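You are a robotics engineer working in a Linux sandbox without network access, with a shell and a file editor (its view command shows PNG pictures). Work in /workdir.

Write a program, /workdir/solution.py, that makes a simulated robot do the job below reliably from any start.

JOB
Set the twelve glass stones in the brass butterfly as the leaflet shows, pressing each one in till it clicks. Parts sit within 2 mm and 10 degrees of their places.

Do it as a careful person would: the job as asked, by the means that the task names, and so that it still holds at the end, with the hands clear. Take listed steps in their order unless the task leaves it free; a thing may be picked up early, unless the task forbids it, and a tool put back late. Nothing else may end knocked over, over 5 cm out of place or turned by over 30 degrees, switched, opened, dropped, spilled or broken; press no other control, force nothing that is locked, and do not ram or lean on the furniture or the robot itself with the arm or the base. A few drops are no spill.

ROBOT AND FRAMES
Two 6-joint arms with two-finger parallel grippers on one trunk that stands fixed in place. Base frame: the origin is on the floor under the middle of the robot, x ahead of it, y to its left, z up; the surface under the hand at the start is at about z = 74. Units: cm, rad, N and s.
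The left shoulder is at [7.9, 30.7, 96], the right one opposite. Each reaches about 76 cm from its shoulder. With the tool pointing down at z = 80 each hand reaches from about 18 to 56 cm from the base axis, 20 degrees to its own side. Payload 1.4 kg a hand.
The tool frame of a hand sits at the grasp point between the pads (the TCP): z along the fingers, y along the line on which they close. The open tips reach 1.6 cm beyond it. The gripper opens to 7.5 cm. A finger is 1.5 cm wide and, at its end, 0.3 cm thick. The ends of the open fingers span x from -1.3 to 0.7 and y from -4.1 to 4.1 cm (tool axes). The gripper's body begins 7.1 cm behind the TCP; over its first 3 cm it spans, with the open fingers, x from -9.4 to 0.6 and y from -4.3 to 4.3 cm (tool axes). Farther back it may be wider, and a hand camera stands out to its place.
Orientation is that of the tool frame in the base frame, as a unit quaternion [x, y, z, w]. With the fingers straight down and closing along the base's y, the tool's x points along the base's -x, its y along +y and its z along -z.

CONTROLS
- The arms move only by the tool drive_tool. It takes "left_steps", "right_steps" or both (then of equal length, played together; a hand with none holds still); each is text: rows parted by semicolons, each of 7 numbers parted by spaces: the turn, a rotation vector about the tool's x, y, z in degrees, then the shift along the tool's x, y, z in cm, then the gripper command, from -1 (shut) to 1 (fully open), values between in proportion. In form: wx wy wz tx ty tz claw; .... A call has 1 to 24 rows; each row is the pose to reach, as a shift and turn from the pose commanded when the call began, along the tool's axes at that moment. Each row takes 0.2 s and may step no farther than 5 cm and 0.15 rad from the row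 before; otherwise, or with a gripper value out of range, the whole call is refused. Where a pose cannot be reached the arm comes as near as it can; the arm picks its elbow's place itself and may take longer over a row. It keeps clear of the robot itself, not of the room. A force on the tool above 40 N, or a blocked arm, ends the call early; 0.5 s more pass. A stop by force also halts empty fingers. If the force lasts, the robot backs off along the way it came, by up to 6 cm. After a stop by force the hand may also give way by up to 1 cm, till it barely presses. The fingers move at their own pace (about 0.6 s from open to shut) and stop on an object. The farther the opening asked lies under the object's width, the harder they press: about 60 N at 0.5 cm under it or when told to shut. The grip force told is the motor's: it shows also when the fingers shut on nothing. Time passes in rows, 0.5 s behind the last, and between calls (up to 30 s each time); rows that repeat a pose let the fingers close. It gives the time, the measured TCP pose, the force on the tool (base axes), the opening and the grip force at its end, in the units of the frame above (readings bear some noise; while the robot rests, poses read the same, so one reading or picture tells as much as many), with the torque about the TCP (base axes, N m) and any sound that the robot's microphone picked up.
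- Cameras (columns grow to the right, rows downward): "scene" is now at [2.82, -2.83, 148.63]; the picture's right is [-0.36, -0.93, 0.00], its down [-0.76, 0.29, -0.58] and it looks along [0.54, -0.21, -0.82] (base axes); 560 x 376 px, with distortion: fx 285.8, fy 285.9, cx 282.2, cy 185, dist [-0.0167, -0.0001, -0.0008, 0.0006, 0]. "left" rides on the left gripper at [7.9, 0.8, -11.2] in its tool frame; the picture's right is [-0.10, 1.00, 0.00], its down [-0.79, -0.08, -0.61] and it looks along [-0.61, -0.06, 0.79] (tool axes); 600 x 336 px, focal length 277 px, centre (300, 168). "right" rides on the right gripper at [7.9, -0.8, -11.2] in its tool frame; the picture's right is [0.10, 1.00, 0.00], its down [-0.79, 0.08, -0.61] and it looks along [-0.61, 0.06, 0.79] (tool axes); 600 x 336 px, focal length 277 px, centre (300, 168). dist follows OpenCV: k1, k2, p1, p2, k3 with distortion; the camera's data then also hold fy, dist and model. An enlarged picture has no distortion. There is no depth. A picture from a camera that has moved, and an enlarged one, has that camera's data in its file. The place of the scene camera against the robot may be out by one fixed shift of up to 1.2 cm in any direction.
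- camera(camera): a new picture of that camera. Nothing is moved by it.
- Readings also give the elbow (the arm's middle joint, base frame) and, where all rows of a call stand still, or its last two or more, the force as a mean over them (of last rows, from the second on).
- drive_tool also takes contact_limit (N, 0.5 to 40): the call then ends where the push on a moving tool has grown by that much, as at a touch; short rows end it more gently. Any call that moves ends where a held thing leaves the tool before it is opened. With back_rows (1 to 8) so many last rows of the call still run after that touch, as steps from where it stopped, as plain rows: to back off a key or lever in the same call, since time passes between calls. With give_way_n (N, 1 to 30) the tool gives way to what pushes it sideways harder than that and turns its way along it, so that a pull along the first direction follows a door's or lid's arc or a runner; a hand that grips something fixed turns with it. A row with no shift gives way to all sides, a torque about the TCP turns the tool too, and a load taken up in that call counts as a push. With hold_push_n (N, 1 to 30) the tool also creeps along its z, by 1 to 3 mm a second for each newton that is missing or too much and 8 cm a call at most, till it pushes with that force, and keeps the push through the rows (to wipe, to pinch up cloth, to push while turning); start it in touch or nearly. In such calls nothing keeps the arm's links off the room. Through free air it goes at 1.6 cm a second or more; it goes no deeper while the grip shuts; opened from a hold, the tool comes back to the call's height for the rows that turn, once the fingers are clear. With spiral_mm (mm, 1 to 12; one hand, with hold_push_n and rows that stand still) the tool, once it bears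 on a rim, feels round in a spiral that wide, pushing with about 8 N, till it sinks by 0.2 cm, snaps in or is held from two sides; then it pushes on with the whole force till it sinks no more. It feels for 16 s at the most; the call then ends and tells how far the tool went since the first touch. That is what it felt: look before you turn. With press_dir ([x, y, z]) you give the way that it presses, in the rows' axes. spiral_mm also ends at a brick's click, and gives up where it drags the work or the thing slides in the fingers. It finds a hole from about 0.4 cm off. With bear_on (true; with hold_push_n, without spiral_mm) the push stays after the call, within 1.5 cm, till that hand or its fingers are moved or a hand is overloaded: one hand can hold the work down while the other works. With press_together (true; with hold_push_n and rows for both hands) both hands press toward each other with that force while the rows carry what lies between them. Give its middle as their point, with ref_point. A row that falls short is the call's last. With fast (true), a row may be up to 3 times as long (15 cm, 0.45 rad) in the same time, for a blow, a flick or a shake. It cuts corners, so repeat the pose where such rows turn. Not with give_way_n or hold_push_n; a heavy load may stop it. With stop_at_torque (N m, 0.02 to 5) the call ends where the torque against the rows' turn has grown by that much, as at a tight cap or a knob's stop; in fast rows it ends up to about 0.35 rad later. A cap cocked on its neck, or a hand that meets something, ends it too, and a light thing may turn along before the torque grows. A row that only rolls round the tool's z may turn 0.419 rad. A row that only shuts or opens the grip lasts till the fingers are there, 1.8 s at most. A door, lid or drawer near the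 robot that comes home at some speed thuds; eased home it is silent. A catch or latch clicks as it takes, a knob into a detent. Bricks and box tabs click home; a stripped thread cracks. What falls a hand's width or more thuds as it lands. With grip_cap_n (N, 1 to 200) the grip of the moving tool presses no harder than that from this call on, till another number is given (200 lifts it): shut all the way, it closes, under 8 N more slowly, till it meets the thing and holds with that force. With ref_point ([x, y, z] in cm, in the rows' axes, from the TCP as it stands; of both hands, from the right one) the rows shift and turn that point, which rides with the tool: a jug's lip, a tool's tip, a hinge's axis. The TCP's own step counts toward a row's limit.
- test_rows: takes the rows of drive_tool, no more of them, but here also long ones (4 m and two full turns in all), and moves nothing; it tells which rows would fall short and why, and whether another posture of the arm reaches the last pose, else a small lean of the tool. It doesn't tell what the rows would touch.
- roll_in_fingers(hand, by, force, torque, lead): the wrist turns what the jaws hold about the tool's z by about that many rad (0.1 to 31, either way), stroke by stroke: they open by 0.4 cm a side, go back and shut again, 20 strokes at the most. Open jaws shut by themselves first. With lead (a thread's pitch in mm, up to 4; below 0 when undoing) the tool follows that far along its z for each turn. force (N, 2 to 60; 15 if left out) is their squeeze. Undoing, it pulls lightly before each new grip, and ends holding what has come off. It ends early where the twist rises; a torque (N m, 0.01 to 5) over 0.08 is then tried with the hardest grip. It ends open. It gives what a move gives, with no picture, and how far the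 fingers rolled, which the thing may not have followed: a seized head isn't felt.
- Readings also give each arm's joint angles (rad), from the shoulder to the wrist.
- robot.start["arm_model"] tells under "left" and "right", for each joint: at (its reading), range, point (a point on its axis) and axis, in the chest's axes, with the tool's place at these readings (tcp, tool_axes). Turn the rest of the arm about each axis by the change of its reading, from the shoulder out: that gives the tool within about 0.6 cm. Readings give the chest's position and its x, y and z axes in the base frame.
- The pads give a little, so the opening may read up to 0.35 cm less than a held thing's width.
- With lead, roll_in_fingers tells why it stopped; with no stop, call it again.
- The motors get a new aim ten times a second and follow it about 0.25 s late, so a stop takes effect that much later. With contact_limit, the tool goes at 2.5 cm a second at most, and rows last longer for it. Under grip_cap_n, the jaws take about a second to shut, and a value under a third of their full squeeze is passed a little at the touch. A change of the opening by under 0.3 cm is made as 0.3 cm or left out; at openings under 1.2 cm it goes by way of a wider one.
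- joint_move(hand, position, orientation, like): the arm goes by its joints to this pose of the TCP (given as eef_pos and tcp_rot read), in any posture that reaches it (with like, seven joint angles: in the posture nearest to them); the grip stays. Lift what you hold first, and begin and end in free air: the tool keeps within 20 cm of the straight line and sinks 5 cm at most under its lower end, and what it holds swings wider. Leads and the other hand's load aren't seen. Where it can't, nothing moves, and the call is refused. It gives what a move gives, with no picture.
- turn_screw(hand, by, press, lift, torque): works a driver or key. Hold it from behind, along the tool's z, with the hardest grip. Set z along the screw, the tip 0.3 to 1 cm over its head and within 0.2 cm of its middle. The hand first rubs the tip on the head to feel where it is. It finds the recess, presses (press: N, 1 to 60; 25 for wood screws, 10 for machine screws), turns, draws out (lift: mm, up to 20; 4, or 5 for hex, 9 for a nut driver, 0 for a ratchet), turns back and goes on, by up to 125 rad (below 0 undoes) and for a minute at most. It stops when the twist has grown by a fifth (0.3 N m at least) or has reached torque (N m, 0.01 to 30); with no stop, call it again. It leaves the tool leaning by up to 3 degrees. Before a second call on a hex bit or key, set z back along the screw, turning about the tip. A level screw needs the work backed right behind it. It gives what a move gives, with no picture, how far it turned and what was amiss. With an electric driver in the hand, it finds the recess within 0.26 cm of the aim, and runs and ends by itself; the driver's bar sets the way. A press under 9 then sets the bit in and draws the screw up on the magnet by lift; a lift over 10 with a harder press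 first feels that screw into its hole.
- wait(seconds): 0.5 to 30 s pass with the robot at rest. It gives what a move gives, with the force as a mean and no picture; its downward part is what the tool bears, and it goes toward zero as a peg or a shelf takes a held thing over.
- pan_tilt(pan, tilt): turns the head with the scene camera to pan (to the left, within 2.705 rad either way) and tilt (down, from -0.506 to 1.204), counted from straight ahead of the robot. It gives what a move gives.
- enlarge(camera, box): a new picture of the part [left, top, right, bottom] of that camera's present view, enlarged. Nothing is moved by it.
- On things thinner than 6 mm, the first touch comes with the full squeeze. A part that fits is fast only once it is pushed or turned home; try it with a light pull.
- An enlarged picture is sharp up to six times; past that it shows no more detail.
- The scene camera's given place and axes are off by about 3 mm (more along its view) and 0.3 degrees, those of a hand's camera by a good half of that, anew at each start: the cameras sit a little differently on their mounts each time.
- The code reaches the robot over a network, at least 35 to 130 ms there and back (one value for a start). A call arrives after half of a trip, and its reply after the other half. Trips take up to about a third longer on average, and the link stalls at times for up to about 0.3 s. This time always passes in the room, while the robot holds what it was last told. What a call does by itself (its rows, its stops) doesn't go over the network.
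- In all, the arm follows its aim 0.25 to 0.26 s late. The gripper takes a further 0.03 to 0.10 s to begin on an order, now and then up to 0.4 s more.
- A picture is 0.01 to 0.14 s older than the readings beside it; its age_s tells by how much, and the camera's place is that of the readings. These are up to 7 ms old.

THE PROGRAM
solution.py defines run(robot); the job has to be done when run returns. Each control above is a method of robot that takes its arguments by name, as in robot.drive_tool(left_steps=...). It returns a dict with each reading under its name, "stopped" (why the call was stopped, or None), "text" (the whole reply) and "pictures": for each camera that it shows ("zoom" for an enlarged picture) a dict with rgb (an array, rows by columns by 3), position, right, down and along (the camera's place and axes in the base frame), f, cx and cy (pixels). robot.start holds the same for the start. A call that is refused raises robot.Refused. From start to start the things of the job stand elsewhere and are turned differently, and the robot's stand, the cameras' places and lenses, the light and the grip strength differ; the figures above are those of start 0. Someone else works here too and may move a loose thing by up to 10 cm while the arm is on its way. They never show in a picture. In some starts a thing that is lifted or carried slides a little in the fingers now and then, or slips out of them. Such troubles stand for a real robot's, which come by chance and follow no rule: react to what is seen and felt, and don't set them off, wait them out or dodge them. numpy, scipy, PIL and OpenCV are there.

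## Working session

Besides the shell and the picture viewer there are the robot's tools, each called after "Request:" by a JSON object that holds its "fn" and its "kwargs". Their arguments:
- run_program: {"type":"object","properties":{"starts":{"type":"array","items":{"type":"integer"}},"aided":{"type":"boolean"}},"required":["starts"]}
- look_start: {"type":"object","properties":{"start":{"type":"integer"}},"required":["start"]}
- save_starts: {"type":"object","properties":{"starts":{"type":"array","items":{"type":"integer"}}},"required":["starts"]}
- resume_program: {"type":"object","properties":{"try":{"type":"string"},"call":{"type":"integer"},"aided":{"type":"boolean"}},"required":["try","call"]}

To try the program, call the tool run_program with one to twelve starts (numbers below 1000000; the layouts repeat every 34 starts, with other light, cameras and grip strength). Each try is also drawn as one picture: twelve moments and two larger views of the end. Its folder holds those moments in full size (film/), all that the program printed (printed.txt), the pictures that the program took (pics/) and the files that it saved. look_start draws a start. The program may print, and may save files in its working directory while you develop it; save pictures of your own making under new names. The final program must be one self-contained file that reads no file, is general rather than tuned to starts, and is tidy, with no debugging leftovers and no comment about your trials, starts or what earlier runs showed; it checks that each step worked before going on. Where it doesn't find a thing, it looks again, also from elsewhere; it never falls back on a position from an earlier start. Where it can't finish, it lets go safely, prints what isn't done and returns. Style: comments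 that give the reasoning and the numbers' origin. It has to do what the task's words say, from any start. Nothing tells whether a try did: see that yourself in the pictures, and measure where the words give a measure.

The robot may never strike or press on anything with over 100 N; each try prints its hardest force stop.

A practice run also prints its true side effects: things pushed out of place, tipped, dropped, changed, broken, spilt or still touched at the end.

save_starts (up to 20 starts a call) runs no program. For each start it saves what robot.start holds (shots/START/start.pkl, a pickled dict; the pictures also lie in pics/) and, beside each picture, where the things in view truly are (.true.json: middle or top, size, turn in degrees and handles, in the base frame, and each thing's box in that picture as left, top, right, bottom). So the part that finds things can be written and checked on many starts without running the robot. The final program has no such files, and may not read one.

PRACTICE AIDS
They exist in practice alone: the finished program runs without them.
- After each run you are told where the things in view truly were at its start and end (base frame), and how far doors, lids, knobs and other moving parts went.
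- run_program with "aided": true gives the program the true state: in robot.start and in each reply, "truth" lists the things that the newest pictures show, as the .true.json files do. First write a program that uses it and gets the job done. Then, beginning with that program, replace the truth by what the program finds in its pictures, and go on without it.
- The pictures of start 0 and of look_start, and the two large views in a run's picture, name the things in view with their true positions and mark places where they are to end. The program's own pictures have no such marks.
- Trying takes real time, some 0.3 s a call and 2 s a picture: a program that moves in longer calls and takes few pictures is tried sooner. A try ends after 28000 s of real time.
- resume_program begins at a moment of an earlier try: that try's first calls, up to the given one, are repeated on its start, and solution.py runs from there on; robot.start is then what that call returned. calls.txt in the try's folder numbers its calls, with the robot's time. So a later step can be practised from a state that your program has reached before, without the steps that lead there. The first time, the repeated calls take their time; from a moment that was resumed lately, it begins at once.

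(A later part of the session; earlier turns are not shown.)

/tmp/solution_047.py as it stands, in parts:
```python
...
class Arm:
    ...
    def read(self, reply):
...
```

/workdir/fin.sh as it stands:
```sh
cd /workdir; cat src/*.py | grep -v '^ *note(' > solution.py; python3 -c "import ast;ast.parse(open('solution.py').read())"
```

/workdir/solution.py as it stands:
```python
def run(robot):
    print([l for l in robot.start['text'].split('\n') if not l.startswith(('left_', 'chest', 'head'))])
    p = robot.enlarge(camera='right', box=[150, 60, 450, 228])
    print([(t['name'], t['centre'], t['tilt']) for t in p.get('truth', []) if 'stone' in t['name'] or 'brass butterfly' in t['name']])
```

View /workdir/v/a.png

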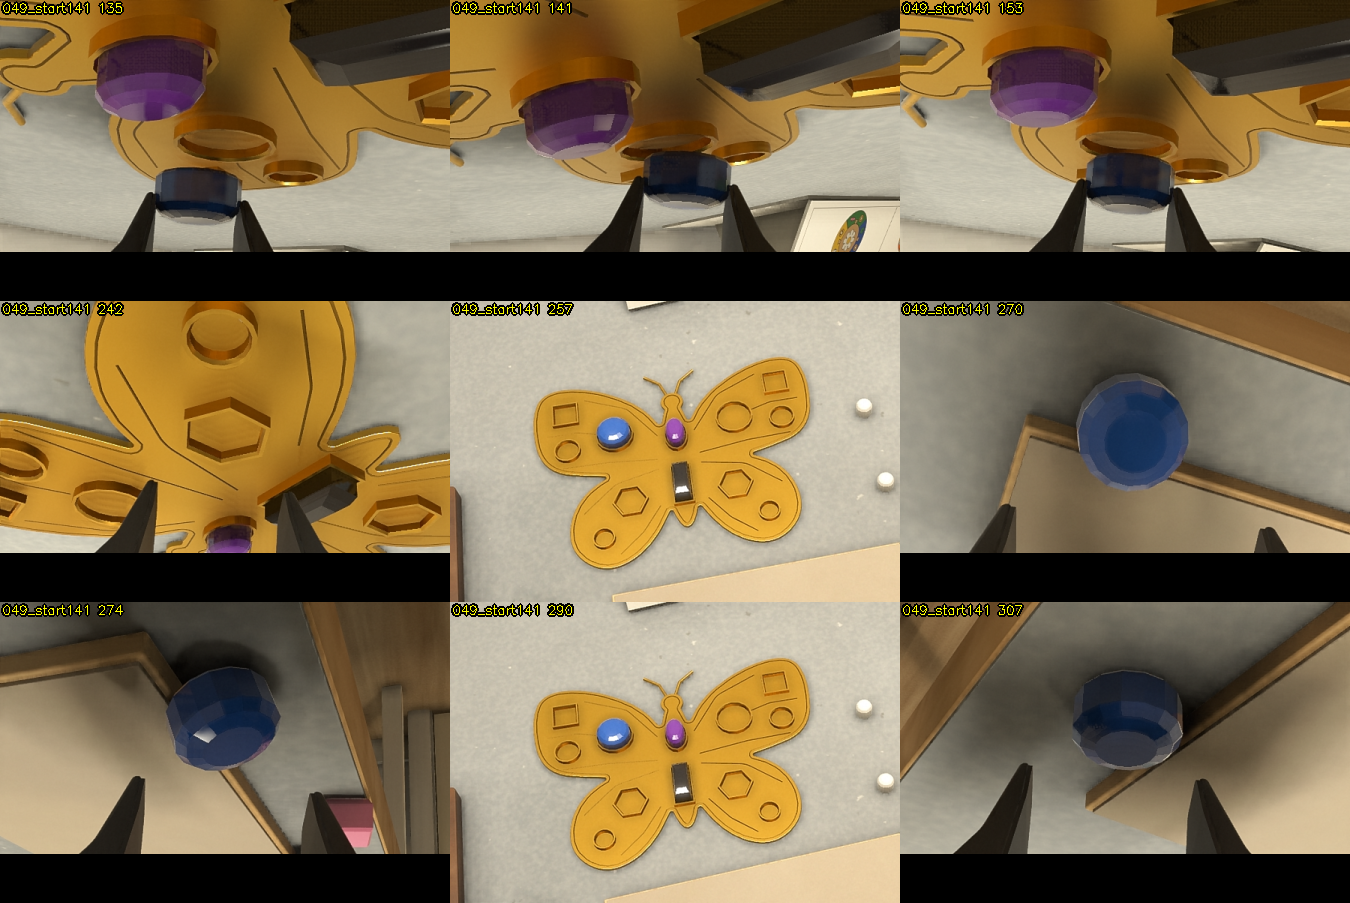

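Request:
{"fn": "resume_program", "kwargs": {"try": "049_start141", "call": 282, "aided": true}}

```text
start 141: the program ran to its end; ended at 415 s after 1 calls; force stops 1, the hardest at 40 N; side effects: none; picture: runs/050_start141/film.png
truly, at the start (base frame, cm): brass butterfly middle [55.5, 3.8, 74.3], turned -105.0 degrees; oval purple stone middle [61.6, -7.2, 75.1], turned -135.0 degrees; long black stone middle [57.9, -15.5, 74.7], turned 158.0 degrees; large round blue stone middle [27.3, -24.6, 75.1], turned -169.0 degrees; large round blue stone middle [53.2, -8.7, 74.7], turned -64.0 degrees; square pink stone middle [25.6, -16.4, 74.7], turned -101.0 degrees; square pink stone middle [31.5, 23.9, 74.7], turned 22.0 degrees; medium round red stone middle [27.7, -11.5, 75.0], turned 133.0 degrees; medium round red stone middle [45.7, -3.7, 74.9], turned -167.0 degrees; six-sided green stone middle [40.0, 14.5, 74.7], turned 55.0 degrees; six-sided green stone middle [27.7, -3.7, 75.1], turned 145.0 degrees; small round white stone middle [46.1, -15.0, 74.7], turned 22.0 degrees; small round white stone middle [53.9, -15.0, 74.7], turned -88.0 degrees; brass candle holder middle [38.7, 22.5, 75.6], turned -90.0 degrees; daisy figure middle [44.7, 22.5, 77.1], turned -90.0 degrees; beige bead board middle [34.6, -9.4, 74.4], turned -91.0 degrees
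truly, at the end (base frame, cm): brass butterfly middle [52.6, 1.6, 74.3], turned -92.0 degrees; oval purple stone middle [54.8, 1.5, 75.0], turned -91.0 degrees; long black stone middle [49.8, 1.7, 75.0], turned -93.0 degrees; large round blue stone middle [28.2, -22.7, 74.7], turned -160.0 degrees; large round blue stone middle [55.9, 6.7, 75.0], turned -24.0 degrees; square pink stone middle [25.6, -16.4, 74.7], turned -101.0 degrees; square pink stone middle [31.5, 23.9, 74.7], turned 22.0 degrees; medium round red stone middle [28.4, -11.5, 74.7], turned 139.0 degrees; medium round red stone middle [34.8, -1.5, 75.5], turned -166.0 degrees; six-sided green stone middle [40.0, 14.5, 74.7], turned 55.0 degrees; six-sided green stone middle [27.4, -3.7, 74.7], turned 147.0 degrees; small round white stone middle [46.1, -15.0, 74.7], turned 22.0 degrees; small round white stone middle [53.9, -15.0, 74.7], turned -88.0 degrees; beige bead board middle [35.2, -9.0, 74.4], turned -89.0 degrees; bracelet box middle [44.7, -39.5, 74.9], turned -4.0 degrees; pink mailer left inner wall middle [39.7, -49.6, 74.1], turned to -0.0 degrees (shut 90.0, open 0.0)
truly, parts that move: pink mailer left front ear turns from 90 (shut) to 0 (open) degrees: -0 at the start, -0 to -0 on the way, -0 at the end; pink mailer front wall turns from 90 (shut) to 0 (open) degrees: 0 at the start, 0 to 0 on the way, 0 at the end; pink mailer left outer wall turns from 90 (shut) to 0 (open) degrees: -0 at the start, -0 to -0 on the way, -0 at the end; pink mailer left inner wall turns from 90 (shut) to 0 (open) degrees: -0 at the start, -0 to -0 on the way, -0 at the end; pink mailer left wall top turns from 90 (shut) to 0 (open) degrees: -0 at the start, -0 to -0 on the way, -0 at the end
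['time_s: 414.5', 'right_eef_pos: [27.74, -25.25, 76.82]', 'right_tcp_rot: [-0.506, 0.803, 0.177, 0.261]', 'right_force: [-1.0, -1.5, 2.0]', 'right_mean force: [-2.74, 0.52, 1.89]', 'right_wrist_torque: [-0.03, -0.13, 0.06]', 'right_grip_width: 0.0', 'right_finger_force: 40.9', 'right_joint angles: [-0.063, 0.134, 0.0, 2.752, 0.005, 0.972, -1.11]', 'right_elbow: [11.51, -30.3, 122.2]', "right joints allow a turn about the tool's z of: [0.524, -0.873]", 'stops so far: 1, the hardest at 40 N', 'stopped in row 1 (right hand): the force on the tool passed its limit at 40 N (the readings are from after the stop); the commanded pose is now the measured one']
[('brass butterfly', [52.6, 1.6, 74.3], 0), ('oval purple stone', [54.8, 1.5, 75.0], 0), ('long black stone', [49.8, 1.7, 75.0], 0), ('large round blue stone', [28.2, -22.7, 74.7], 0), ('large round blue stone', [55.9, 6.7, 75.0], 0), ('square pink stone', [25.6, -16.4, 74.7], 180), ('square pink stone', [31.5, 23.9, 74.7], 0), ('medium round red stone', [28.4, -11.5, 74.7], 0), ('medium round red stone', [34.8, -1.5, 75.5], 0), ('six-sided green stone', [40.0, 14.5, 74.7], 0), ('six-sided green stone', [27.4, -3.7, 74.7], 0), ('small round white stone', [46.1, -15.0, 74.7], 0), ('small round white stone', [53.9, -15.0, 74.7], 0)]
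```

```bash
cd /workdir; sh fin.sh; cmp solution.py /tmp/solution_047.py && echo SAME; wc -l solution.py; python3 -c "import ast;ast.parse(open('solution.py').read());print('ok')"; grep -n -i -E "note\(|open\(|pickle|truth|start [0-9]|trial" solution.py | head
```

```text
SAME
1951 solution.py
ok
```

Request:
{"fn": "run_program", "kwargs": {"starts": [149,150,151,152,154,155,156,157,158,159]}}

```text
start 149: the program ran to its end; ended at 837 s after 567 calls; force stops 0; side effects: none; picture: runs/051_start149/film.png
truly, at the start (base frame, cm): brass butterfly middle [53.6, -8.0, 74.3], turned -90.0 degrees; oval purple stone middle [44.6, -33.0, 74.7], turned -132.0 degrees; long black stone middle [43.5, -9.4, 74.7], turned -91.0 degrees; large round blue stone middle [55.9, 13.9, 74.7], turned -32.0 degrees; large round blue stone middle [29.2, -2.2, 75.5], turned 97.0 degrees; square pink stone middle [49.2, -8.6, 75.4], turned 177.0 degrees; square pink stone middle [27.7, -30.2, 74.7], turned -11.0 degrees; medium round red stone middle [53.3, -23.8, 74.7], turned 60.0 degrees; medium round red stone middle [57.5, -9.0, 75.3], turned -177.0 degrees; six-sided green stone middle [43.6, -3.1, 74.9], turned -111.0 degrees; six-sided green stone middle [58.0, -1.9, 75.4], turned -126.0 degrees; small round white stone middle [46.2, 6.5, 74.7], turned -150.0 degrees; small round white stone middle [44.6, -15.1, 75.0], turned -166.0 degrees; beige bead board middle [34.7, -8.0, 74.4], turned -90.0 degrees; brass candle holder middle [38.7, 22.5, 75.6], turned -90.0 degrees; daisy figure middle [44.7, 22.5, 77.1], turned -90.0 degrees
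truly, at the end (base frame, cm): brass butterfly middle [52.9, -7.9, 74.3], turned -81.0 degrees; oval purple stone middle [55.0, -7.5, 75.0], turned -80.0 degrees; long black stone middle [50.1, -8.3, 75.0], turned -80.0 degrees; large round blue stone middle [55.2, -2.2, 75.0], turned -58.0 degrees; large round blue stone middle [56.9, -12.5, 75.0], turned 55.0 degrees; square pink stone middle [57.4, 2.3, 75.1], turned -171.0 degrees; square pink stone middle [60.5, -16.0, 75.1], turned -80.0 degrees; medium round red stone middle [53.7, 1.7, 75.0], turned 99.0 degrees; medium round red stone middle [56.8, -16.6, 75.0], turned -102.0 degrees; six-sided green stone middle [50.0, -12.8, 75.0], turned -81.0 degrees; six-sided green stone middle [48.6, -4.1, 75.0], turned -81.0 degrees; small round white stone middle [45.1, -2.3, 75.0], turned -149.0 degrees; small round white stone middle [47.4, -15.7, 75.0], turned -148.0 degrees; pink mailer left front ear middle [31.5, -57.8, 74.1], turned to -0.0 degrees (shut 90.0, open 0.0); pink mailer front wall middle [31.4, -68.0, 74.1], turned to 0.0 degrees (shut 90.0, open 0.0); pink mailer left outer wall middle [39.7, -56.5, 74.1], turned to -0.0 degrees (shut 90.0, open 0.0)
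truly, parts that move: pink mailer left wall top turns from 90 (shut) to 0 (open) degrees: -0 at the start, -0 to -0 on the way, -0 at the end; pink mailer left outer wall turns from 90 (shut) to 0 (open) degrees: -0 at the start, -0 to -0 on the way, -0 at the end; pink mailer left inner wall turns from 90 (shut) to 0 (open) degrees: -0 at the start, -0 to -0 on the way, -0 at the end; pink mailer left front ear turns from 90 (shut) to 0 (open) degrees: -0 at the start, -0 to -0 on the way, -0 at the end; pink mailer front wall turns from 90 (shut) to 0 (open) degrees: 0 at the start, 0 to 0 on the way, 0 at the end
All twelve stones are set.

start 150: the program ran to its end; ended at 989 s after 634 calls; force stops 0; side effects: none; picture: runs/051_start150/film.png
truly, at the start (base frame, cm): brass butterfly middle [54.0, 5.4, 74.3], turned 101.0 degrees; oval purple stone middle [48.2, 6.4, 75.0], turned 0.0 degrees; long black stone middle [53.4, -23.4, 74.7], turned 50.0 degrees; large round blue stone middle [31.2, 20.9, 74.7], turned 84.0 degrees; large round blue stone middle [32.5, -8.6, 75.5], turned 109.0 degrees; square pink stone middle [39.7, 7.7, 75.5], turned 111.0 degrees; square pink stone middle [39.3, 3.9, 75.5], turned -28.0 degrees; medium round red stone middle [50.2, -11.8, 74.7], turned 23.0 degrees; medium round red stone middle [26.0, -22.1, 74.7], turned 63.0 degrees; six-sided green stone middle [63.0, -14.9, 74.7], turned -157.0 degrees; six-sided green stone middle [37.2, -26.7, 74.7], turned -137.0 degrees; small round white stone middle [27.2, 9.1, 74.7], turned -108.0 degrees; small round white stone middle [26.1, -4.4, 74.7], turned -18.0 degrees; brass candle holder middle [38.7, 27.5, 75.6], turned -90.0 degrees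; beige bead board middle [34.7, -3.0, 74.4], turned -90.0 degrees; daisy figure middle [44.7, 27.5, 77.1], turned -90.0 degrees
truly, at the end (base frame, cm): brass butterfly middle [53.3, 6.2, 74.3], turned 105.0 degrees; oval purple stone middle [51.2, 5.7, 75.0], turned 104.0 degrees; long black stone middle [56.0, 6.9, 75.0], turned 104.0 degrees; large round blue stone middle [48.9, 10.4, 75.0], turned 82.0 degrees; large round blue stone middle [51.5, 0.4, 75.0], turned 150.0 degrees; square pink stone middle [45.0, 13.7, 75.1], turned -166.0 degrees; square pink stone middle [49.7, -4.3, 75.1], turned -75.0 degrees; medium round red stone middle [53.3, -3.4, 75.0], turned 38.0 degrees; medium round red stone middle [48.7, 14.6, 75.0], turned 149.0 degrees; six-sided green stone middle [57.9, 2.9, 75.0], turned -136.0 degrees; six-sided green stone middle [55.7, 11.4, 75.0], turned -76.0 degrees; small round white stone middle [61.5, 1.3, 75.0], turned -8.0 degrees; small round white stone middle [58.1, 14.5, 75.0], turned 37.0 degrees; pink mailer left front ear middle [31.5, -52.7, 74.1], turned to -0.0 degrees (shut 90.0, open 0.0); pink mailer front wall middle [31.4, -63.0, 74.1], turned to 0.0 degrees (shut 90.0, open 0.0); pink mailer left outer wall middle [39.7, -51.5, 74.1], turned to -0.0 degrees (shut 90.0, open 0.0)
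truly, parts that move: pink mailer front wall turns from 90 (shut) to 0 (open) degrees: 0 at the start, 0 to 0 on the way, 0 at the end; pink mailer right front ear turns from 90 (shut) to 0 (open) degrees: -0 at the start, -0 to -0 on the way, -0 at the end; pink mailer left front ear turns from 90 (shut) to 0 (open) degrees: -0 at the start, -0 to -0 on the way, -0 at the end; pink mailer left outer wall turns from 90 (shut) to 0 (open) degrees: -0 at the start, -0 to -0 on the way, -0 at the end; pink mailer left wall top turns from 90 (shut) to 0 (open) degrees: -0 at the start, -0 to -0 on the way, -0 at the end; pink mailer left inner wall turns from 90 (shut) to 0 (open) degrees: -0 at the start, -0 to -0 on the way, -0 at the end; pink mailer left lid wing turns from 90 (shut) to 0 (open) degrees: 0 at the start, 0 to 0 on the way, 0 at the end
All twelve stones are set.

start 151: the program ran to its end; ended at 723 s after 506 calls; force stops 0; side effects: none; picture: runs/051_start151/film.png
truly, at the start (base frame, cm): brass butterfly middle [55.1, -19.2, 74.3], turned 87.0 degrees; oval purple stone middle [60.9, -2.5, 74.7], turned -29.0 degrees; long black stone middle [40.8, -29.3, 74.7], turned -110.0 degrees; large round blue stone middle [42.6, -21.0, 74.7], turned 157.0 degrees; large round blue stone middle [50.0, -14.4, 75.3], turned 85.0 degrees; square pink stone middle [29.9, 4.4, 75.5], turned 160.0 degrees; square pink stone middle [29.6, -22.0, 75.5], turned -35.0 degrees; medium round red stone middle [55.1, 3.3, 74.7], turned -112.0 degrees; medium round red stone middle [56.1, -3.3, 74.7], turned -149.0 degrees; six-sided green stone middle [55.0, -8.5, 75.0], turned 117.0 degrees; six-sided green stone middle [27.4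, -17.3, 75.2], turned 84.0 degrees; small round white stone middle [50.9, -2.7, 74.7], turned -124.0 degrees; small round white stone middle [48.4, -28.0, 75.0], turned -92.0 degrees; brass candle holder middle [38.7, 38.4, 75.6], turned -90.0 degrees; brass candle holder middle [38.7, 33.1, 75.6], turned -90.0 degrees; ladybird figure middle [44.7, 38.4, 77.4], turned -90.0 degrees
truly, at the end (base frame, cm): brass butterfly middle [54.7, -19.5, 74.3], turned 87.0 degrees; oval purple stone middle [52.5, -19.4, 75.0], turned -93.0 degrees; long black stone middle [57.5, -19.7, 75.0], turned -93.0 degrees; large round blue stone middle [51.2, -24.5, 75.0], turned 155.0 degrees; large round blue stone middle [51.8, -14.2, 75.0], turned 87.0 degrees; square pink stone middle [49.0, -9.9, 75.1], turned 86.0 degrees; square pink stone middle [48.0, -28.5, 75.1], turned -93.0 degrees; medium round red stone middle [52.8, -10.1, 75.0], turned -117.0 degrees; medium round red stone middle [51.8, -28.7, 75.0], turned -160.0 degrees; six-sided green stone middle [58.1, -24.1, 75.0], turned 147.0 degrees; six-sided green stone middle [58.5, -15.3, 75.0], turned 27.0 degrees; small round white stone middle [61.7, -13.1, 75.0], turned -139.0 degrees; small round white stone middle [61.0, -26.7, 75.0], turned -161.0 degrees; pink mailer left front ear middle [31.5, -57.8, 74.1], turned to -0.0 degrees (shut 90.0, open 0.0); pink mailer front wall middle [31.4, -68.0, 74.1], turned to 0.0 degrees (shut 90.0, open 0.0); pink mailer left outer wall middle [39.7, -56.5, 74.1], turned to -0.0 degrees (shut 90.0, open 0.0)
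truly, parts that move: pink mailer left front ear turns from 90 (shut) to 0 (open) degrees: -0 at the start, -0 to -0 on the way, -0 at the end; pink mailer front wall turns from 90 (shut) to 0 (open) degrees: 0 at the start, 0 to 0 on the way, 0 at the end; pink mailer left outer wall turns from 90 (shut) to 0 (open) degrees: -0 at the start, -0 to -0 on the way, -0 at the end; pink mailer left inner wall turns from 90 (shut) to 0 (open) degrees: -0 at the start, -0 to -0 on the way, -0 at the end; pink mailer left wall top turns from 90 (shut) to 0 (open) degrees: -0 at the start, -0 to -0 on the way, -0 at the end
All twelve stones are set.

start 152: the program ran to its end; ended at 881 s after 622 calls; force stops 0; side effects: none; picture: runs/051_start152/film.png
truly, at the start (base frame, cm): brass butterfly middle [61.1, -14.6, 74.3], turned -105.0 degrees; oval purple stone middle [50.0, -36.9, 74.7], turned -78.0 degrees; long black stone middle [60.1, -31.1, 74.7], turned -120.0 degrees; large round blue stone middle [33.3, 12.5, 74.7], turned -145.0 degrees; large round blue stone middle [46.6, -7.7, 75.5], turned 108.0 degrees; square pink stone middle [50.9, -20.2, 75.0], turned 173.0 degrees; square pink stone middle [51.5, 2.8, 74.7], turned 51.0 degrees; medium round red stone middle [38.9, -20.1, 75.5], turned -159.0 degrees; medium round red stone middle [52.9, -31.4, 74.7], turned -69.0 degrees; six-sided green stone middle [46.9, 10.9, 74.7], turned 80.0 degrees; six-sided green stone middle [40.8, -13.2, 75.5], turned -165.0 degrees; small round white stone middle [59.5, 2.4, 74.7], turned -78.0 degrees; small round white stone middle [30.8, -23.1, 74.7], turned 116.0 degrees; beige bead board middle [41.0, -12.5, 74.4], turned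 -89.0 degrees; brass candle holder middle [43.7, 17.5, 75.6], turned -90.0 degrees; brass candle holder middle [43.7, 22.8, 75.6], turned -90.0 degrees
truly, at the end (base frame, cm): brass butterfly middle [61.0, -15.6, 74.3], turned -106.0 degrees; oval purple stone middle [63.0, -16.2, 75.0], turned -106.0 degrees; long black stone middle [58.2, -14.8, 75.0], turned -106.0 degrees; large round blue stone middle [62.6, -21.5, 75.0], turned 119.0 degrees; large round blue stone middle [65.4, -11.5, 75.0], turned 74.0 degrees; square pink stone middle [64.3, -26.3, 75.1], turned 164.0 degrees; square pink stone middle [69.5, -8.4, 75.1], turned -17.0 degrees; medium round red stone middle [65.8, -7.3, 75.0], turned -175.0 degrees; medium round red stone middle [60.7, -25.2, 75.0], turned -83.0 degrees; six-sided green stone middle [56.2, -18.8, 75.0], turned -46.0 degrees; six-sided green stone middle [58.7, -10.4, 75.0], turned -166.0 degrees; small round white stone middle [52.6, -20.3, 75.0], turned -173.0 degrees; small round white stone middle [56.4, -7.2, 75.0], turned 73.0 degrees; pink mailer left front ear middle [36.5, -62.8, 74.1], turned to -0.0 degrees (shut 90.0, open 0.0); pink mailer front wall middle [36.4, -73.0, 74.1], turned to 0.0 degrees (shut 90.0, open 0.0); pink mailer left inner wall middle [44.7, -54.6, 74.1], turned to -0.0 degrees (shut 90.0, open 0.0)
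truly, parts that move: pink mailer front wall turns from 90 (shut) to 0 (open) degrees: 0 at the start, 0 to 0 on the way, 0 at the end; pink mailer left inner wall turns from 90 (shut) to 0 (open) degrees: -0 at the start, -0 to -0 on the way, -0 at the end; pink mailer left front ear turns from 90 (shut) to 0 (open) degrees: -0 at the start, -0 to -0 on the way, -0 at the end; pink mailer left wall top turns from 90 (shut) to 0 (open) degrees: -0 at the start, -0 to -0 on the way, -0 at the end
All twelve stones are set.

start 154: the program ran to its end; ended at 726 s after 513 calls; force stops 0; side effects: none; picture: runs/051_start154/film.png
truly, at the start (base frame, cm): brass butterfly middle [44.1, -0.2, 74.3], turned 93.0 degrees; oval purple stone middle [32.6, 6.6, 74.7], turned 82.0 degrees; long black stone middle [38.9, -7.6, 75.3], turned 26.0 degrees; large round blue stone middle [28.9, 14.0, 74.7], turned 126.0 degrees; large round blue stone middle [40.6, -26.8, 74.7], turned -24.0 degrees; square pink stone middle [41.2, 3.4, 75.4], turned -12.0 degrees; square pink stone middle [23.0, 15.5, 74.7], turned -19.0 degrees; medium round red stone middle [26.5, -20.8, 75.5], turned 38.0 degrees; medium round red stone middle [25.0, 6.3, 75.5], turned 57.0 degrees; six-sided green stone middle [43.8, 1.2, 75.2], turned 48.0 degrees; six-sided green stone middle [40.6, -17.2, 74.7], turned 47.0 degrees; small round white stone middle [20.0, 7.2, 75.5], turned 104.0 degrees; small round white stone middle [25.5, -36.6, 74.7], turned 142.0 degrees; cream candle middle [40.7, 22.5, 77.9], turned -90.0 degrees; daisy figure middle [34.7, 22.5, 77.1], turned -90.0 degrees; fir figure middle [34.7, 27.8, 77.5], turned -90.0 degrees
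truly, at the end (base frame, cm): brass butterfly middle [44.0, -0.4, 74.3], turned 91.0 degrees; oval purple stone middle [41.8, -0.5, 75.0], turned 91.0 degrees; long black stone middle [46.8, -0.3, 75.0], turned -88.0 degrees; large round blue stone middle [40.7, 4.7, 75.0], turned 92.0 degrees; large round blue stone middle [41.0, -5.7, 75.0], turned 2.0 degrees; square pink stone middle [38.1, -9.9, 75.1], turned -89.0 degrees; square pink stone middle [37.6, 8.7, 75.1], turned 1.0 degrees; medium round red stone middle [41.9, -9.8, 75.0], turned 24.0 degrees; medium round red stone middle [41.4, 8.8, 75.0], turned 46.0 degrees; six-sided green stone middle [47.7, -4.7, 75.0], turned 92.0 degrees; six-sided green stone middle [47.5, 4.1, 75.0], turned 31.0 degrees; small round white stone middle [50.9, -7.0, 75.0], turned 25.0 degrees; small round white stone middle [50.5, 6.6, 75.0], turned 113.0 degrees; pink mailer left front ear middle [21.5, -57.8, 74.1], turned to -0.0 degrees (shut 90.0, open 0.0); pink mailer left wall top middle [29.7, -53.0, 74.1], turned to -0.0 degrees (shut 90.0, open 0.0); pink mailer left outer wall middle [29.7, -56.5, 74.1], turned to -0.0 degrees (shut 90.0, open 0.0)
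truly, parts that move: pink mailer left wall top turns from 90 (shut) to 0 (open) degrees: -0 at the start, -0 to -0 on the way, -0 at the end; pink mailer left outer wall turns from 90 (shut) to 0 (open) degrees: -0 at the start, -0 to -0 on the way, -0 at the end; pink mailer left inner wall turns from 90 (shut) to 0 (open) degrees: -0 at the start, -0 to -0 on the way, -0 at the end; pink mailer left front ear turns from 90 (shut) to 0 (open) degrees: -0 at the start, -0 to -0 on the way, -0 at the end; pink mailer left back ear turns from 90 (shut) to 0 (open) degrees: 0 at the start, 0 to 0 on the way, 0 at the end
All twelve stones are set.

start 155: the program ran to its end; ended at 936 s after 629 calls; force stops 0; side effects: none; picture: runs/051_start155/film.png
truly, at the start (base frame, cm): brass butterfly middle [55.3, -4.3, 74.3], turned 7.0 degrees; oval purple stone middle [45.2, -3.9, 75.4], turned -91.0 degrees; long black stone middle [53.4, -22.1, 74.7], turned 104.0 degrees; large round blue stone middle [32.9, 10.3, 74.7], turned -172.0 degrees; large round blue stone middle [32.0, 1.4, 75.5], turned -6.0 degrees; square pink stone middle [25.9, -8.4, 74.7], turned 110.0 degrees; square pink stone middle [36.6, -26.9, 75.5], turned -67.0 degrees; medium round red stone middle [43.5, 8.6, 74.7], turned 30.0 degrees; medium round red stone middle [42.1, -22.2, 74.7], turned -60.0 degrees; six-sided green stone middle [59.3, -15.5, 74.7], turned -116.0 degrees; six-sided green stone middle [50.9, -28.8, 74.7], turned 109.0 degrees; small round white stone middle [36.5, -44.3, 74.7], turned -63.0 degrees; beige bead board middle [34.7, -13.0, 74.4], turned -90.0 degrees; brass candle holder middle [38.7, 17.5, 75.6], turned -90.0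 degrees; daisy figure middle [44.7, 17.5, 77.1], turned -90.0 degrees; brass candle holder middle [38.7, 22.8, 75.6], turned -90.0 degrees
truly, at the end (base frame, cm): brass butterfly middle [55.4, -5.0, 74.3], turned 6.0 degrees; oval purple stone middle [55.2, -2.9, 75.0], turned 6.0 degrees; long black stone middle [55.7, -7.8, 75.0], turned -174.0 degrees; large round blue stone middle [60.3, -1.3, 75.0], turned 141.0 degrees; large round blue stone middle [49.9, -2.4, 75.0], turned -39.0 degrees; square pink stone middle [64.0, 2.1, 75.1], turned -174.0 degrees; square pink stone middle [45.5, 0.2, 75.1], turned -85.0 degrees; medium round red stone middle [64.4, -1.7, 75.0], turned 6.0 degrees; medium round red stone middle [45.9, -3.6, 75.0], turned -39.0 degrees; six-sided green stone middle [60.2, -8.2, 75.0], turned -114.0 degrees; six-sided green stone middle [51.4, -9.1, 75.0], turned 126.0 degrees; small round white stone middle [62.9, -11.0, 75.0], turned -17.0 degrees; small round white stone middle [49.4, -12.4, 75.0], turned -174.0 degrees; pink mailer left front ear middle [31.5, -62.8, 74.1], turned to -0.0 degrees (shut 90.0, open 0.0); pink mailer left inner wall middle [39.7, -54.6, 74.1], turned to -0.0 degrees (shut 90.0, open 0.0); pink mailer left wall top middle [39.7, -58.0, 74.1], turned to -0.0 degrees (shut 90.0, open 0.0)
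truly, parts that move: pink mailer left inner wall turns from 90 (shut) to 0 (open) degrees: -0 at the start, -0 to -0 on the way, -0 at the end; pink mailer left wall top turns from 90 (shut) to 0 (open) degrees: -0 at the start, -0 to -0 on the way, -0 at the end; pink mailer left outer wall turns from 90 (shut) to 0 (open) degrees: -0 at the start, -0 to -0 on the way, -0 at the end; pink mailer left front ear turns from 90 (shut) to 0 (open) degrees: -0 at the start, -0 to -0 on the way, -0 at the end; pink mailer front wall turns from 90 (shut) to 0 (open) degrees: 0 at the start, 0 to 0 on the way, 0 at the end
All twelve stones are set.

start 156: the program ran to its end; ended at 694 s after 491 calls; force stops 0; side effects: none; picture: runs/051_start156/film.png
truly, at the start (base frame, cm): brass butterfly middle [45.0, -16.6, 74.3], turned -87.0 degrees; oval purple stone middle [38.2, 6.5, 74.7], turned -24.0 degrees; long black stone middle [43.0, -5.6, 74.7], turned 159.0 degrees; large round blue stone middle [25.1, -3.8, 75.5], turned -152.0 degrees; large round blue stone middle [35.4, -29.2, 74.7], turned 89.0 degrees; square pink stone middle [48.9, -39.6, 74.7], turned 169.0 degrees; square pink stone middle [35.5, -1.4, 74.7], turned 86.0 degrees; medium round red stone middle [33.0, 7.9, 74.7], turned -166.0 degrees; medium round red stone middle [34.6, -17.6, 74.7], turned -24.0 degrees; six-sided green stone middle [41.5, -14.4, 75.3], turned 67.0 degrees; six-sided green stone middle [23.4, -35.6, 74.7], turned -102.0 degrees; small round white stone middle [50.6, -14.4, 74.7], turned -26.0 degrees; small round white stone middle [39.7, -19.6, 75.0], turned 37.0 degrees; beige bead board middle [24.2, -13.4, 74.4], turned -94.0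 degrees; daisy figure middle [34.7, 17.5, 77.1], turned -90.0 degrees; brass candle holder middle [28.7, 17.5, 75.6], turned -90.0 degrees
truly, at the end (base frame, cm): brass butterfly middle [44.5, -16.7, 74.3], turned -86.0 degrees; oval purple stone middle [46.6, -16.6, 75.0], turned -86.0 degrees; long black stone middle [41.6, -16.9, 75.0], turned 93.0 degrees; large round blue stone middle [48.0, -21.7, 75.0], turned 139.0 degrees; large round blue stone middle [47.3, -11.3, 75.0], turned 116.0 degrees; square pink stone middle [51.2, -25.6, 75.1], turned -176.0 degrees; square pink stone middle [50.0, -7.0, 75.1], turned 3.0 degrees; medium round red stone middle [47.4, -25.8, 75.0], turned 162.0 degrees; medium round red stone middle [46.2, -7.3, 75.0], turned -19.0 degrees; six-sided green stone middle [40.6, -12.6, 75.0], turned 153.0 degrees; six-sided green stone middle [41.1, -21.3, 75.0], turned -146.0 degrees; small round white stone middle [38.2, -23.9, 75.0], turned -19.0 degrees; small round white stone middle [37.3, -10.4, 75.0], turned 25.0 degrees; pink mailer left front ear middle [21.5, -62.8, 74.1], turned to -0.0 degrees (shut 90.0, open 0.0); pink mailer left inner wall middle [29.7, -54.6, 74.1], turned to -0.0 degrees (shut 90.0, open 0.0); pink mailer left wall top middle [29.7, -58.0, 74.1], turned to -0.0 degrees (shut 90.0, open 0.0)
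truly, parts that move: pink mailer left inner wall turns from 90 (shut) to 0 (open) degrees: -0 at the start, -0 to -0 on the way, -0 at the end; pink mailer front wall turns from 90 (shut) to 0 (open) degrees: 0 at the start, 0 to 0 on the way, 0 at the end; pink mailer left front ear turns from 90 (shut) to 0 (open) degrees: -0 at the start, -0 to -0 on the way, -0 at the end; pink mailer left wall top turns from 90 (shut) to 0 (open) degrees: -0 at the start, -0 to -0 on the way, -0 at the end; pink mailer left lid wing turns from 90 (shut) to 0 (open) degrees: 0 at the start, 0 to 0 on the way, 0 at the end
All twelve stones are set.

start 157: the program ran to its end; ended at 1080 s after 730 calls; force stops 0; side effects: none; picture: runs/051_start157/film.png
truly, at the start (base frame, cm): brass butterfly middle [59.0, -13.1, 74.3], turned -88.0 degrees; oval purple stone middle [44.2, -23.9, 75.2], turned -65.0 degrees; long black stone middle [49.7, -1.0, 74.7], turned -85.0 degrees; large round blue stone middle [33.6, -19.6, 75.5], turned -124.0 degrees; large round blue stone middle [39.5, -12.5, 75.5], turned 155.0 degrees; square pink stone middle [33.1, -37.8, 74.7], turned 155.0 degrees; square pink stone middle [39.7, 6.5, 75.2], turned -52.0 degrees; medium round red stone middle [38.6, -7.0, 75.5], turned -164.0 degrees; medium round red stone middle [61.2, -27.6, 74.7], turned -98.0 degrees; six-sided green stone middle [59.6, 7.8, 74.7], turned -51.0 degrees; six-sided green stone middle [47.9, -11.6, 74.7], turned 56.0 degrees; small round white stone middle [55.3, -33.5, 74.7], turned -81.0 degrees; small round white stone middle [52.9, 5.0, 74.7], turned 88.0 degrees; brass candle holder middle [43.7, 17.5, 75.6], turned -90.0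 degrees; brass candle holder middle [43.7, 22.8, 75.6], turned -90.0 degrees; daisy figure middle [49.7, 17.5, 77.1], turned -90.0 degrees
truly, at the end (base frame, cm): brass butterfly middle [58.9, -14.1, 74.3], turned -90.0 degrees; oval purple stone middle [61.1, -14.1, 75.0], turned -90.0 degrees; long black stone middle [56.1, -14.1, 75.0], turned -91.0 degrees; large round blue stone middle [62.1, -19.3, 75.0], turned -157.0 degrees; large round blue stone middle [62.1, -8.9, 75.0], turned 135.0 degrees; square pink stone middle [65.1, -23.4, 75.1], turned -179.0 degrees; square pink stone middle [65.1, -4.8, 75.1], turned 90.0 degrees; medium round red stone middle [61.3, -4.8, 75.0], turned 180.0 degrees; medium round red stone middle [61.3, -23.4, 75.0], turned -112.0 degrees; six-sided green stone middle [55.3, -18.5, 75.0], turned -149.0 degrees; six-sided green stone middle [55.3, -9.7, 75.0], turned 90.0 degrees; small round white stone middle [52.2, -21.0, 75.0], turned -91.0 degrees; small round white stone middle [52.2, -7.4, 75.0], turned 45.0 degrees; pink mailer left front ear middle [36.5, -62.8, 74.1], turned to -0.0 degrees (shut 90.0, open 0.0); pink mailer front wall middle [36.4, -73.0, 74.1], turned to 0.0 degrees (shut 90.0, open 0.0); pink mailer left inner wall middle [44.7, -54.6, 74.1], turned to -0.0 degrees (shut 90.0, open 0.0)
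truly, parts that move: pink mailer left inner wall turns from 90 (shut) to 0 (open) degrees: -0 at the start, -0 to -0 on the way, -0 at the end; pink mailer left wall top turns from 90 (shut) to 0 (open) degrees: -0 at the start, -0 to -0 on the way, -0 at the end; pink mailer left outer wall turns from 90 (shut) to 0 (open) degrees: -0 at the start, -0 to -0 on the way, -0 at the end; pink mailer left front ear turns from 90 (shut) to 0 (open) degrees: -0 at the start, -0 to -0 on the way, -0 at the end; pink mailer front wall turns from 90 (shut) to 0 (open) degrees: 0 at the start, 0 to 0 on the way, 0 at the end
Looking afresh: the purple stone does not click in.
Looking afresh: the pink stone is no longer where it was seen.
All twelve stones are set.

start 158: the program ran to its end; ended at 809 s after 601 calls; force stops 0; side effects: none; picture: runs/051_start158/film.png
truly, at the start (base frame, cm): brass butterfly middle [48.8, -15.5, 74.3], turned -88.0 degrees; oval purple stone middle [41.7, -21.0, 75.3], turned -105.0 degrees; long black stone middle [52.0, -6.0, 75.4], turned 11.0 degrees; large round blue stone middle [31.6, -14.9, 75.5], turned -179.0 degrees; large round blue stone middle [50.8, -42.9, 74.7], turned -95.0 degrees; square pink stone middle [41.4, -38.1, 74.7], turned -175.0 degrees; square pink stone middle [23.0, -25.5, 75.2], turned 62.0 degrees; medium round red stone middle [48.6, -30.3, 74.7], turned -163.0 degrees; medium round red stone middle [47.6, -15.6, 75.4], turned -65.0 degrees; six-sided green stone middle [46.2, 3.7, 74.7], turned 9.0 degrees; six-sided green stone middle [53.9, -15.6, 75.0], turned -173.0 degrees; small round white stone middle [31.6, 4.6, 74.7], turned 114.0 degrees; small round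 white stone middle [22.2, -7.9, 74.7], turned -42.0 degrees; beige bead board middle [29.7, -18.0, 74.4], turned -90.0 degrees; brass candle holder middle [33.7, 12.5, 75.6], turned -90.0 degrees; daisy figure middle [39.7, 12.5, 77.1], turned -90.0 degrees
truly, at the end (base frame, cm): brass butterfly middle [48.3, -15.7, 74.3], turned -88.0 degrees; oval purple stone middle [50.5, -15.6, 75.0], turned -88.0 degrees; long black stone middle [45.5, -15.8, 75.0], turned -89.0 degrees; large round blue stone middle [51.3, -10.4, 75.0], turned 159.0 degrees; large round blue stone middle [51.6, -20.8, 75.0], turned -65.0 degrees; square pink stone middle [54.2, -6.2, 75.1], turned -179.0 degrees; square pink stone middle [54.7, -24.8, 75.1], turned 3.0 degrees; medium round red stone middle [50.4, -6.3, 75.0], turned -134.0 degrees; medium round red stone middle [50.9, -24.9, 75.0], turned -65.0 degrees; six-sided green stone middle [44.5, -11.4, 75.0], turned 31.0 degrees; six-sided green stone middle [44.8, -20.2, 75.0], turned -149.0 degrees; small round white stone middle [41.4, -9.1, 75.0], turned 90.0 degrees; small round white stone middle [41.8, -22.7, 75.0], turned -44.0 degrees; pink mailer left front ear middle [26.5, -67.8, 74.1], turned to -0.0 degrees (shut 90.0, open 0.0); pink mailer left inner wall middle [34.7, -59.6, 74.1], turned to -0.0 degrees (shut 90.0, open 0.0); pink mailer left wall top middle [34.7, -63.0, 74.1], turned to -0.0 degrees (shut 90.0, open 0.0)
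truly, parts that move: pink mailer left inner wall turns from 90 (shut) to 0 (open) degrees: -0 at the start, -0 to -0 on the way, -0 at the end; pink mailer left wall top turns from 90 (shut) to 0 (open) degrees: -0 at the start, -0 to -0 on the way, -0 at the end; pink mailer left outer wall turns from 90 (shut) to 0 (open) degrees: -0 at the start, -0 to -0 on the way, -0 at the end; pink mailer left front ear turns from 90 (shut) to 0 (open) degrees: -0 at the start, -0 to -0 on the way, -0 at the end; pink mailer left lid wing turns from 90 (shut) to 0 (open) degrees: 0 at the start, 0 to 0 on the way, 0 at the end
Looking afresh: the purple stone does not click in.
Looking afresh: the pink stone does not click in.
All twelve stones are set.

start 159: the program ran to its end; ended at 907 s after 629 calls; force stops 0; side effects: none; picture: runs/051_start159/film.png
truly, at the start (base frame, cm): brass butterfly middle [58.6, -13.0, 74.3], turned -90.0 degrees; oval purple stone middle [48.7, 4.3, 74.7], turned 159.0 degrees; long black stone middle [51.3, -18.1, 75.3], turned -8.0 degrees; large round blue stone middle [44.3, -21.3, 75.5], turned 11.0 degrees; large round blue stone middle [32.8, 0.1, 75.1], turned 120.0 degrees; square pink stone middle [52.9, 2.4, 74.7], turned -42.0 degrees; square pink stone middle [53.6, -29.0, 74.7], turned -180.0 degrees; medium round red stone middle [32.1, -17.7, 74.7], turned 73.0 degrees; medium round red stone middle [40.0, -23.3, 75.5], turned -70.0 degrees; six-sided green stone middle [58.7, -3.5, 75.0], turned -18.0 degrees; six-sided green stone middle [43.4, -37.1, 74.7], turned 169.0 degrees; small round white stone middle [50.3, -32.8, 74.7], turned 173.0 degrees; small round white stone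 middle [58.4, 3.5, 74.7], turned 139.0 degrees; beige bead board middle [39.7, -13.0, 74.4], turned -90.0 degrees; brass candle holder middle [43.7, 17.5, 75.6], turned -90.0 degrees; daisy figure middle [49.7, 17.5, 77.1], turned -90.0 degrees
truly, at the end (base frame, cm): brass butterfly middle [58.4, -14.9, 74.3], turned -93.0 degrees; oval purple stone middle [60.5, -15.0, 75.0], turned 87.0 degrees; long black stone middle [55.5, -14.8, 75.0], turned -93.0 degrees; large round blue stone middle [61.8, -9.8, 75.0], turned 20.0 degrees; large round blue stone middle [61.3, -20.2, 75.0], turned -47.0 degrees; square pink stone middle [64.9, -5.9, 75.1], turned -93.0 degrees; square pink stone middle [64.1, -24.5, 75.1], turned 178.0 degrees; medium round red stone middle [60.3, -24.3, 75.0], turned 42.0 degrees; medium round red stone middle [61.1, -5.7, 75.0], turned -70.0 degrees; six-sided green stone middle [54.9, -10.3, 75.0], turned -33.0 degrees; six-sided green stone middle [54.5, -19.1, 75.0], turned 148.0 degrees; small round white stone middle [51.3, -21.4, 75.0], turned 155.0 degrees; small round white stone middle [51.9, -7.8, 75.0], turned 109.0 degrees; pink mailer left front ear middle [36.5, -62.8, 74.1], turned to -0.0 degrees (shut 90.0, open 0.0); pink mailer front wall middle [36.4, -73.0, 74.1], turned to 0.0 degrees (shut 90.0, open 0.0); pink mailer left inner wall middle [44.7, -54.6, 74.1], turned to -0.0 degrees (shut 90.0, open 0.0)
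truly, parts that move: pink mailer left front ear turns from 90 (shut) to 0 (open) degrees: -0 at the start, -0 to -0 on the way, -0 at the end; pink mailer left inner wall turns from 90 (shut) to 0 (open) degrees: -0 at the start, -0 to -0 on the way, -0 at the end; pink mailer left wall top turns from 90 (shut) to 0 (open) degrees: -0 at the start, -0 to -0 on the way, -0 at the end; pink mailer front wall turns from 90 (shut) to 0 (open) degrees: 0 at the start, 0 to 0 on the way, 0 at the end
All twelve stones are set.
```

```bash
cd /workdir; ls runs/051_start157 runs/051_start157/film | head -40; for s in 149 150 151 152 154 155 156 157 158 159; do echo "== $s"; cat runs/051_start$s/printed.txt; done; ls dev | head -80
```

```text
runs/051_start157:
calls.txt
film
film.png
pics
printed.txt
solution.py

runs/051_start157/film:
00_0s.png
01_38s.png
02_79s.png
03_117s.png
04_168s.png
05_245s.png
06_380s.png
07_528s.png
08_700s.png
09_822s.png
10_962s.png
11_1080s.png
== 149
All twelve stones are set.
== 150
All twelve stones are set.
== 151
All twelve stones are set.
== 152
All twelve stones are set.
== 154
All twelve stones are set.
== 155
All twelve stones are set.
== 156
All twelve stones are set.
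== 157
Looking afresh: the purple stone does not click in.
Looking afresh: the pink stone is no longer where it was seen.
All twelve stones are set.
== 158
Looking afresh: the purple stone does not click in.
Looking afresh: the pink stone does not click in.
All twelve stones are set.
== 159
All twelve stones are set.
S.py
ba1.pkl
bias.pkl
body.pkl
body2.pkl
brief.sh
cal.pkl
calls.sh
e1.py
e2.py
e3.py
e4.py
e5.py
ed.py
fake.py
fit_hand.pkl
joints.py
lib0.py
lines.pkl
mosaic.npy
outline0.npy
part.sh
poses6.pkl
reach.py
show.sh
t1.py
t10.py
t11.py
t12.py
t13.py
t14.py
t15.py
t16.py
t17.py
t18.py
t19.py
t2.py
t20.py
t21.py
t22.py
t23.py
t24.py
t25.py
t26.py
t27.py
t28.py
t29.py
t3.py
t30.py
t31.py
t32.py
t33.py
t34.py
t35.py
t36.py
t37.py
t3b.py
t4.py
t40.py
t41.py
t42.py
t43.py
t44.py
t45.py
t46.py
t5.py
t6.py
t7.py
t8.py
t9.py
u1.py
u10.py
u11.py
u12.py
u13.py
u14.py
u2.py
u3.py
u4.py
u5.py
```

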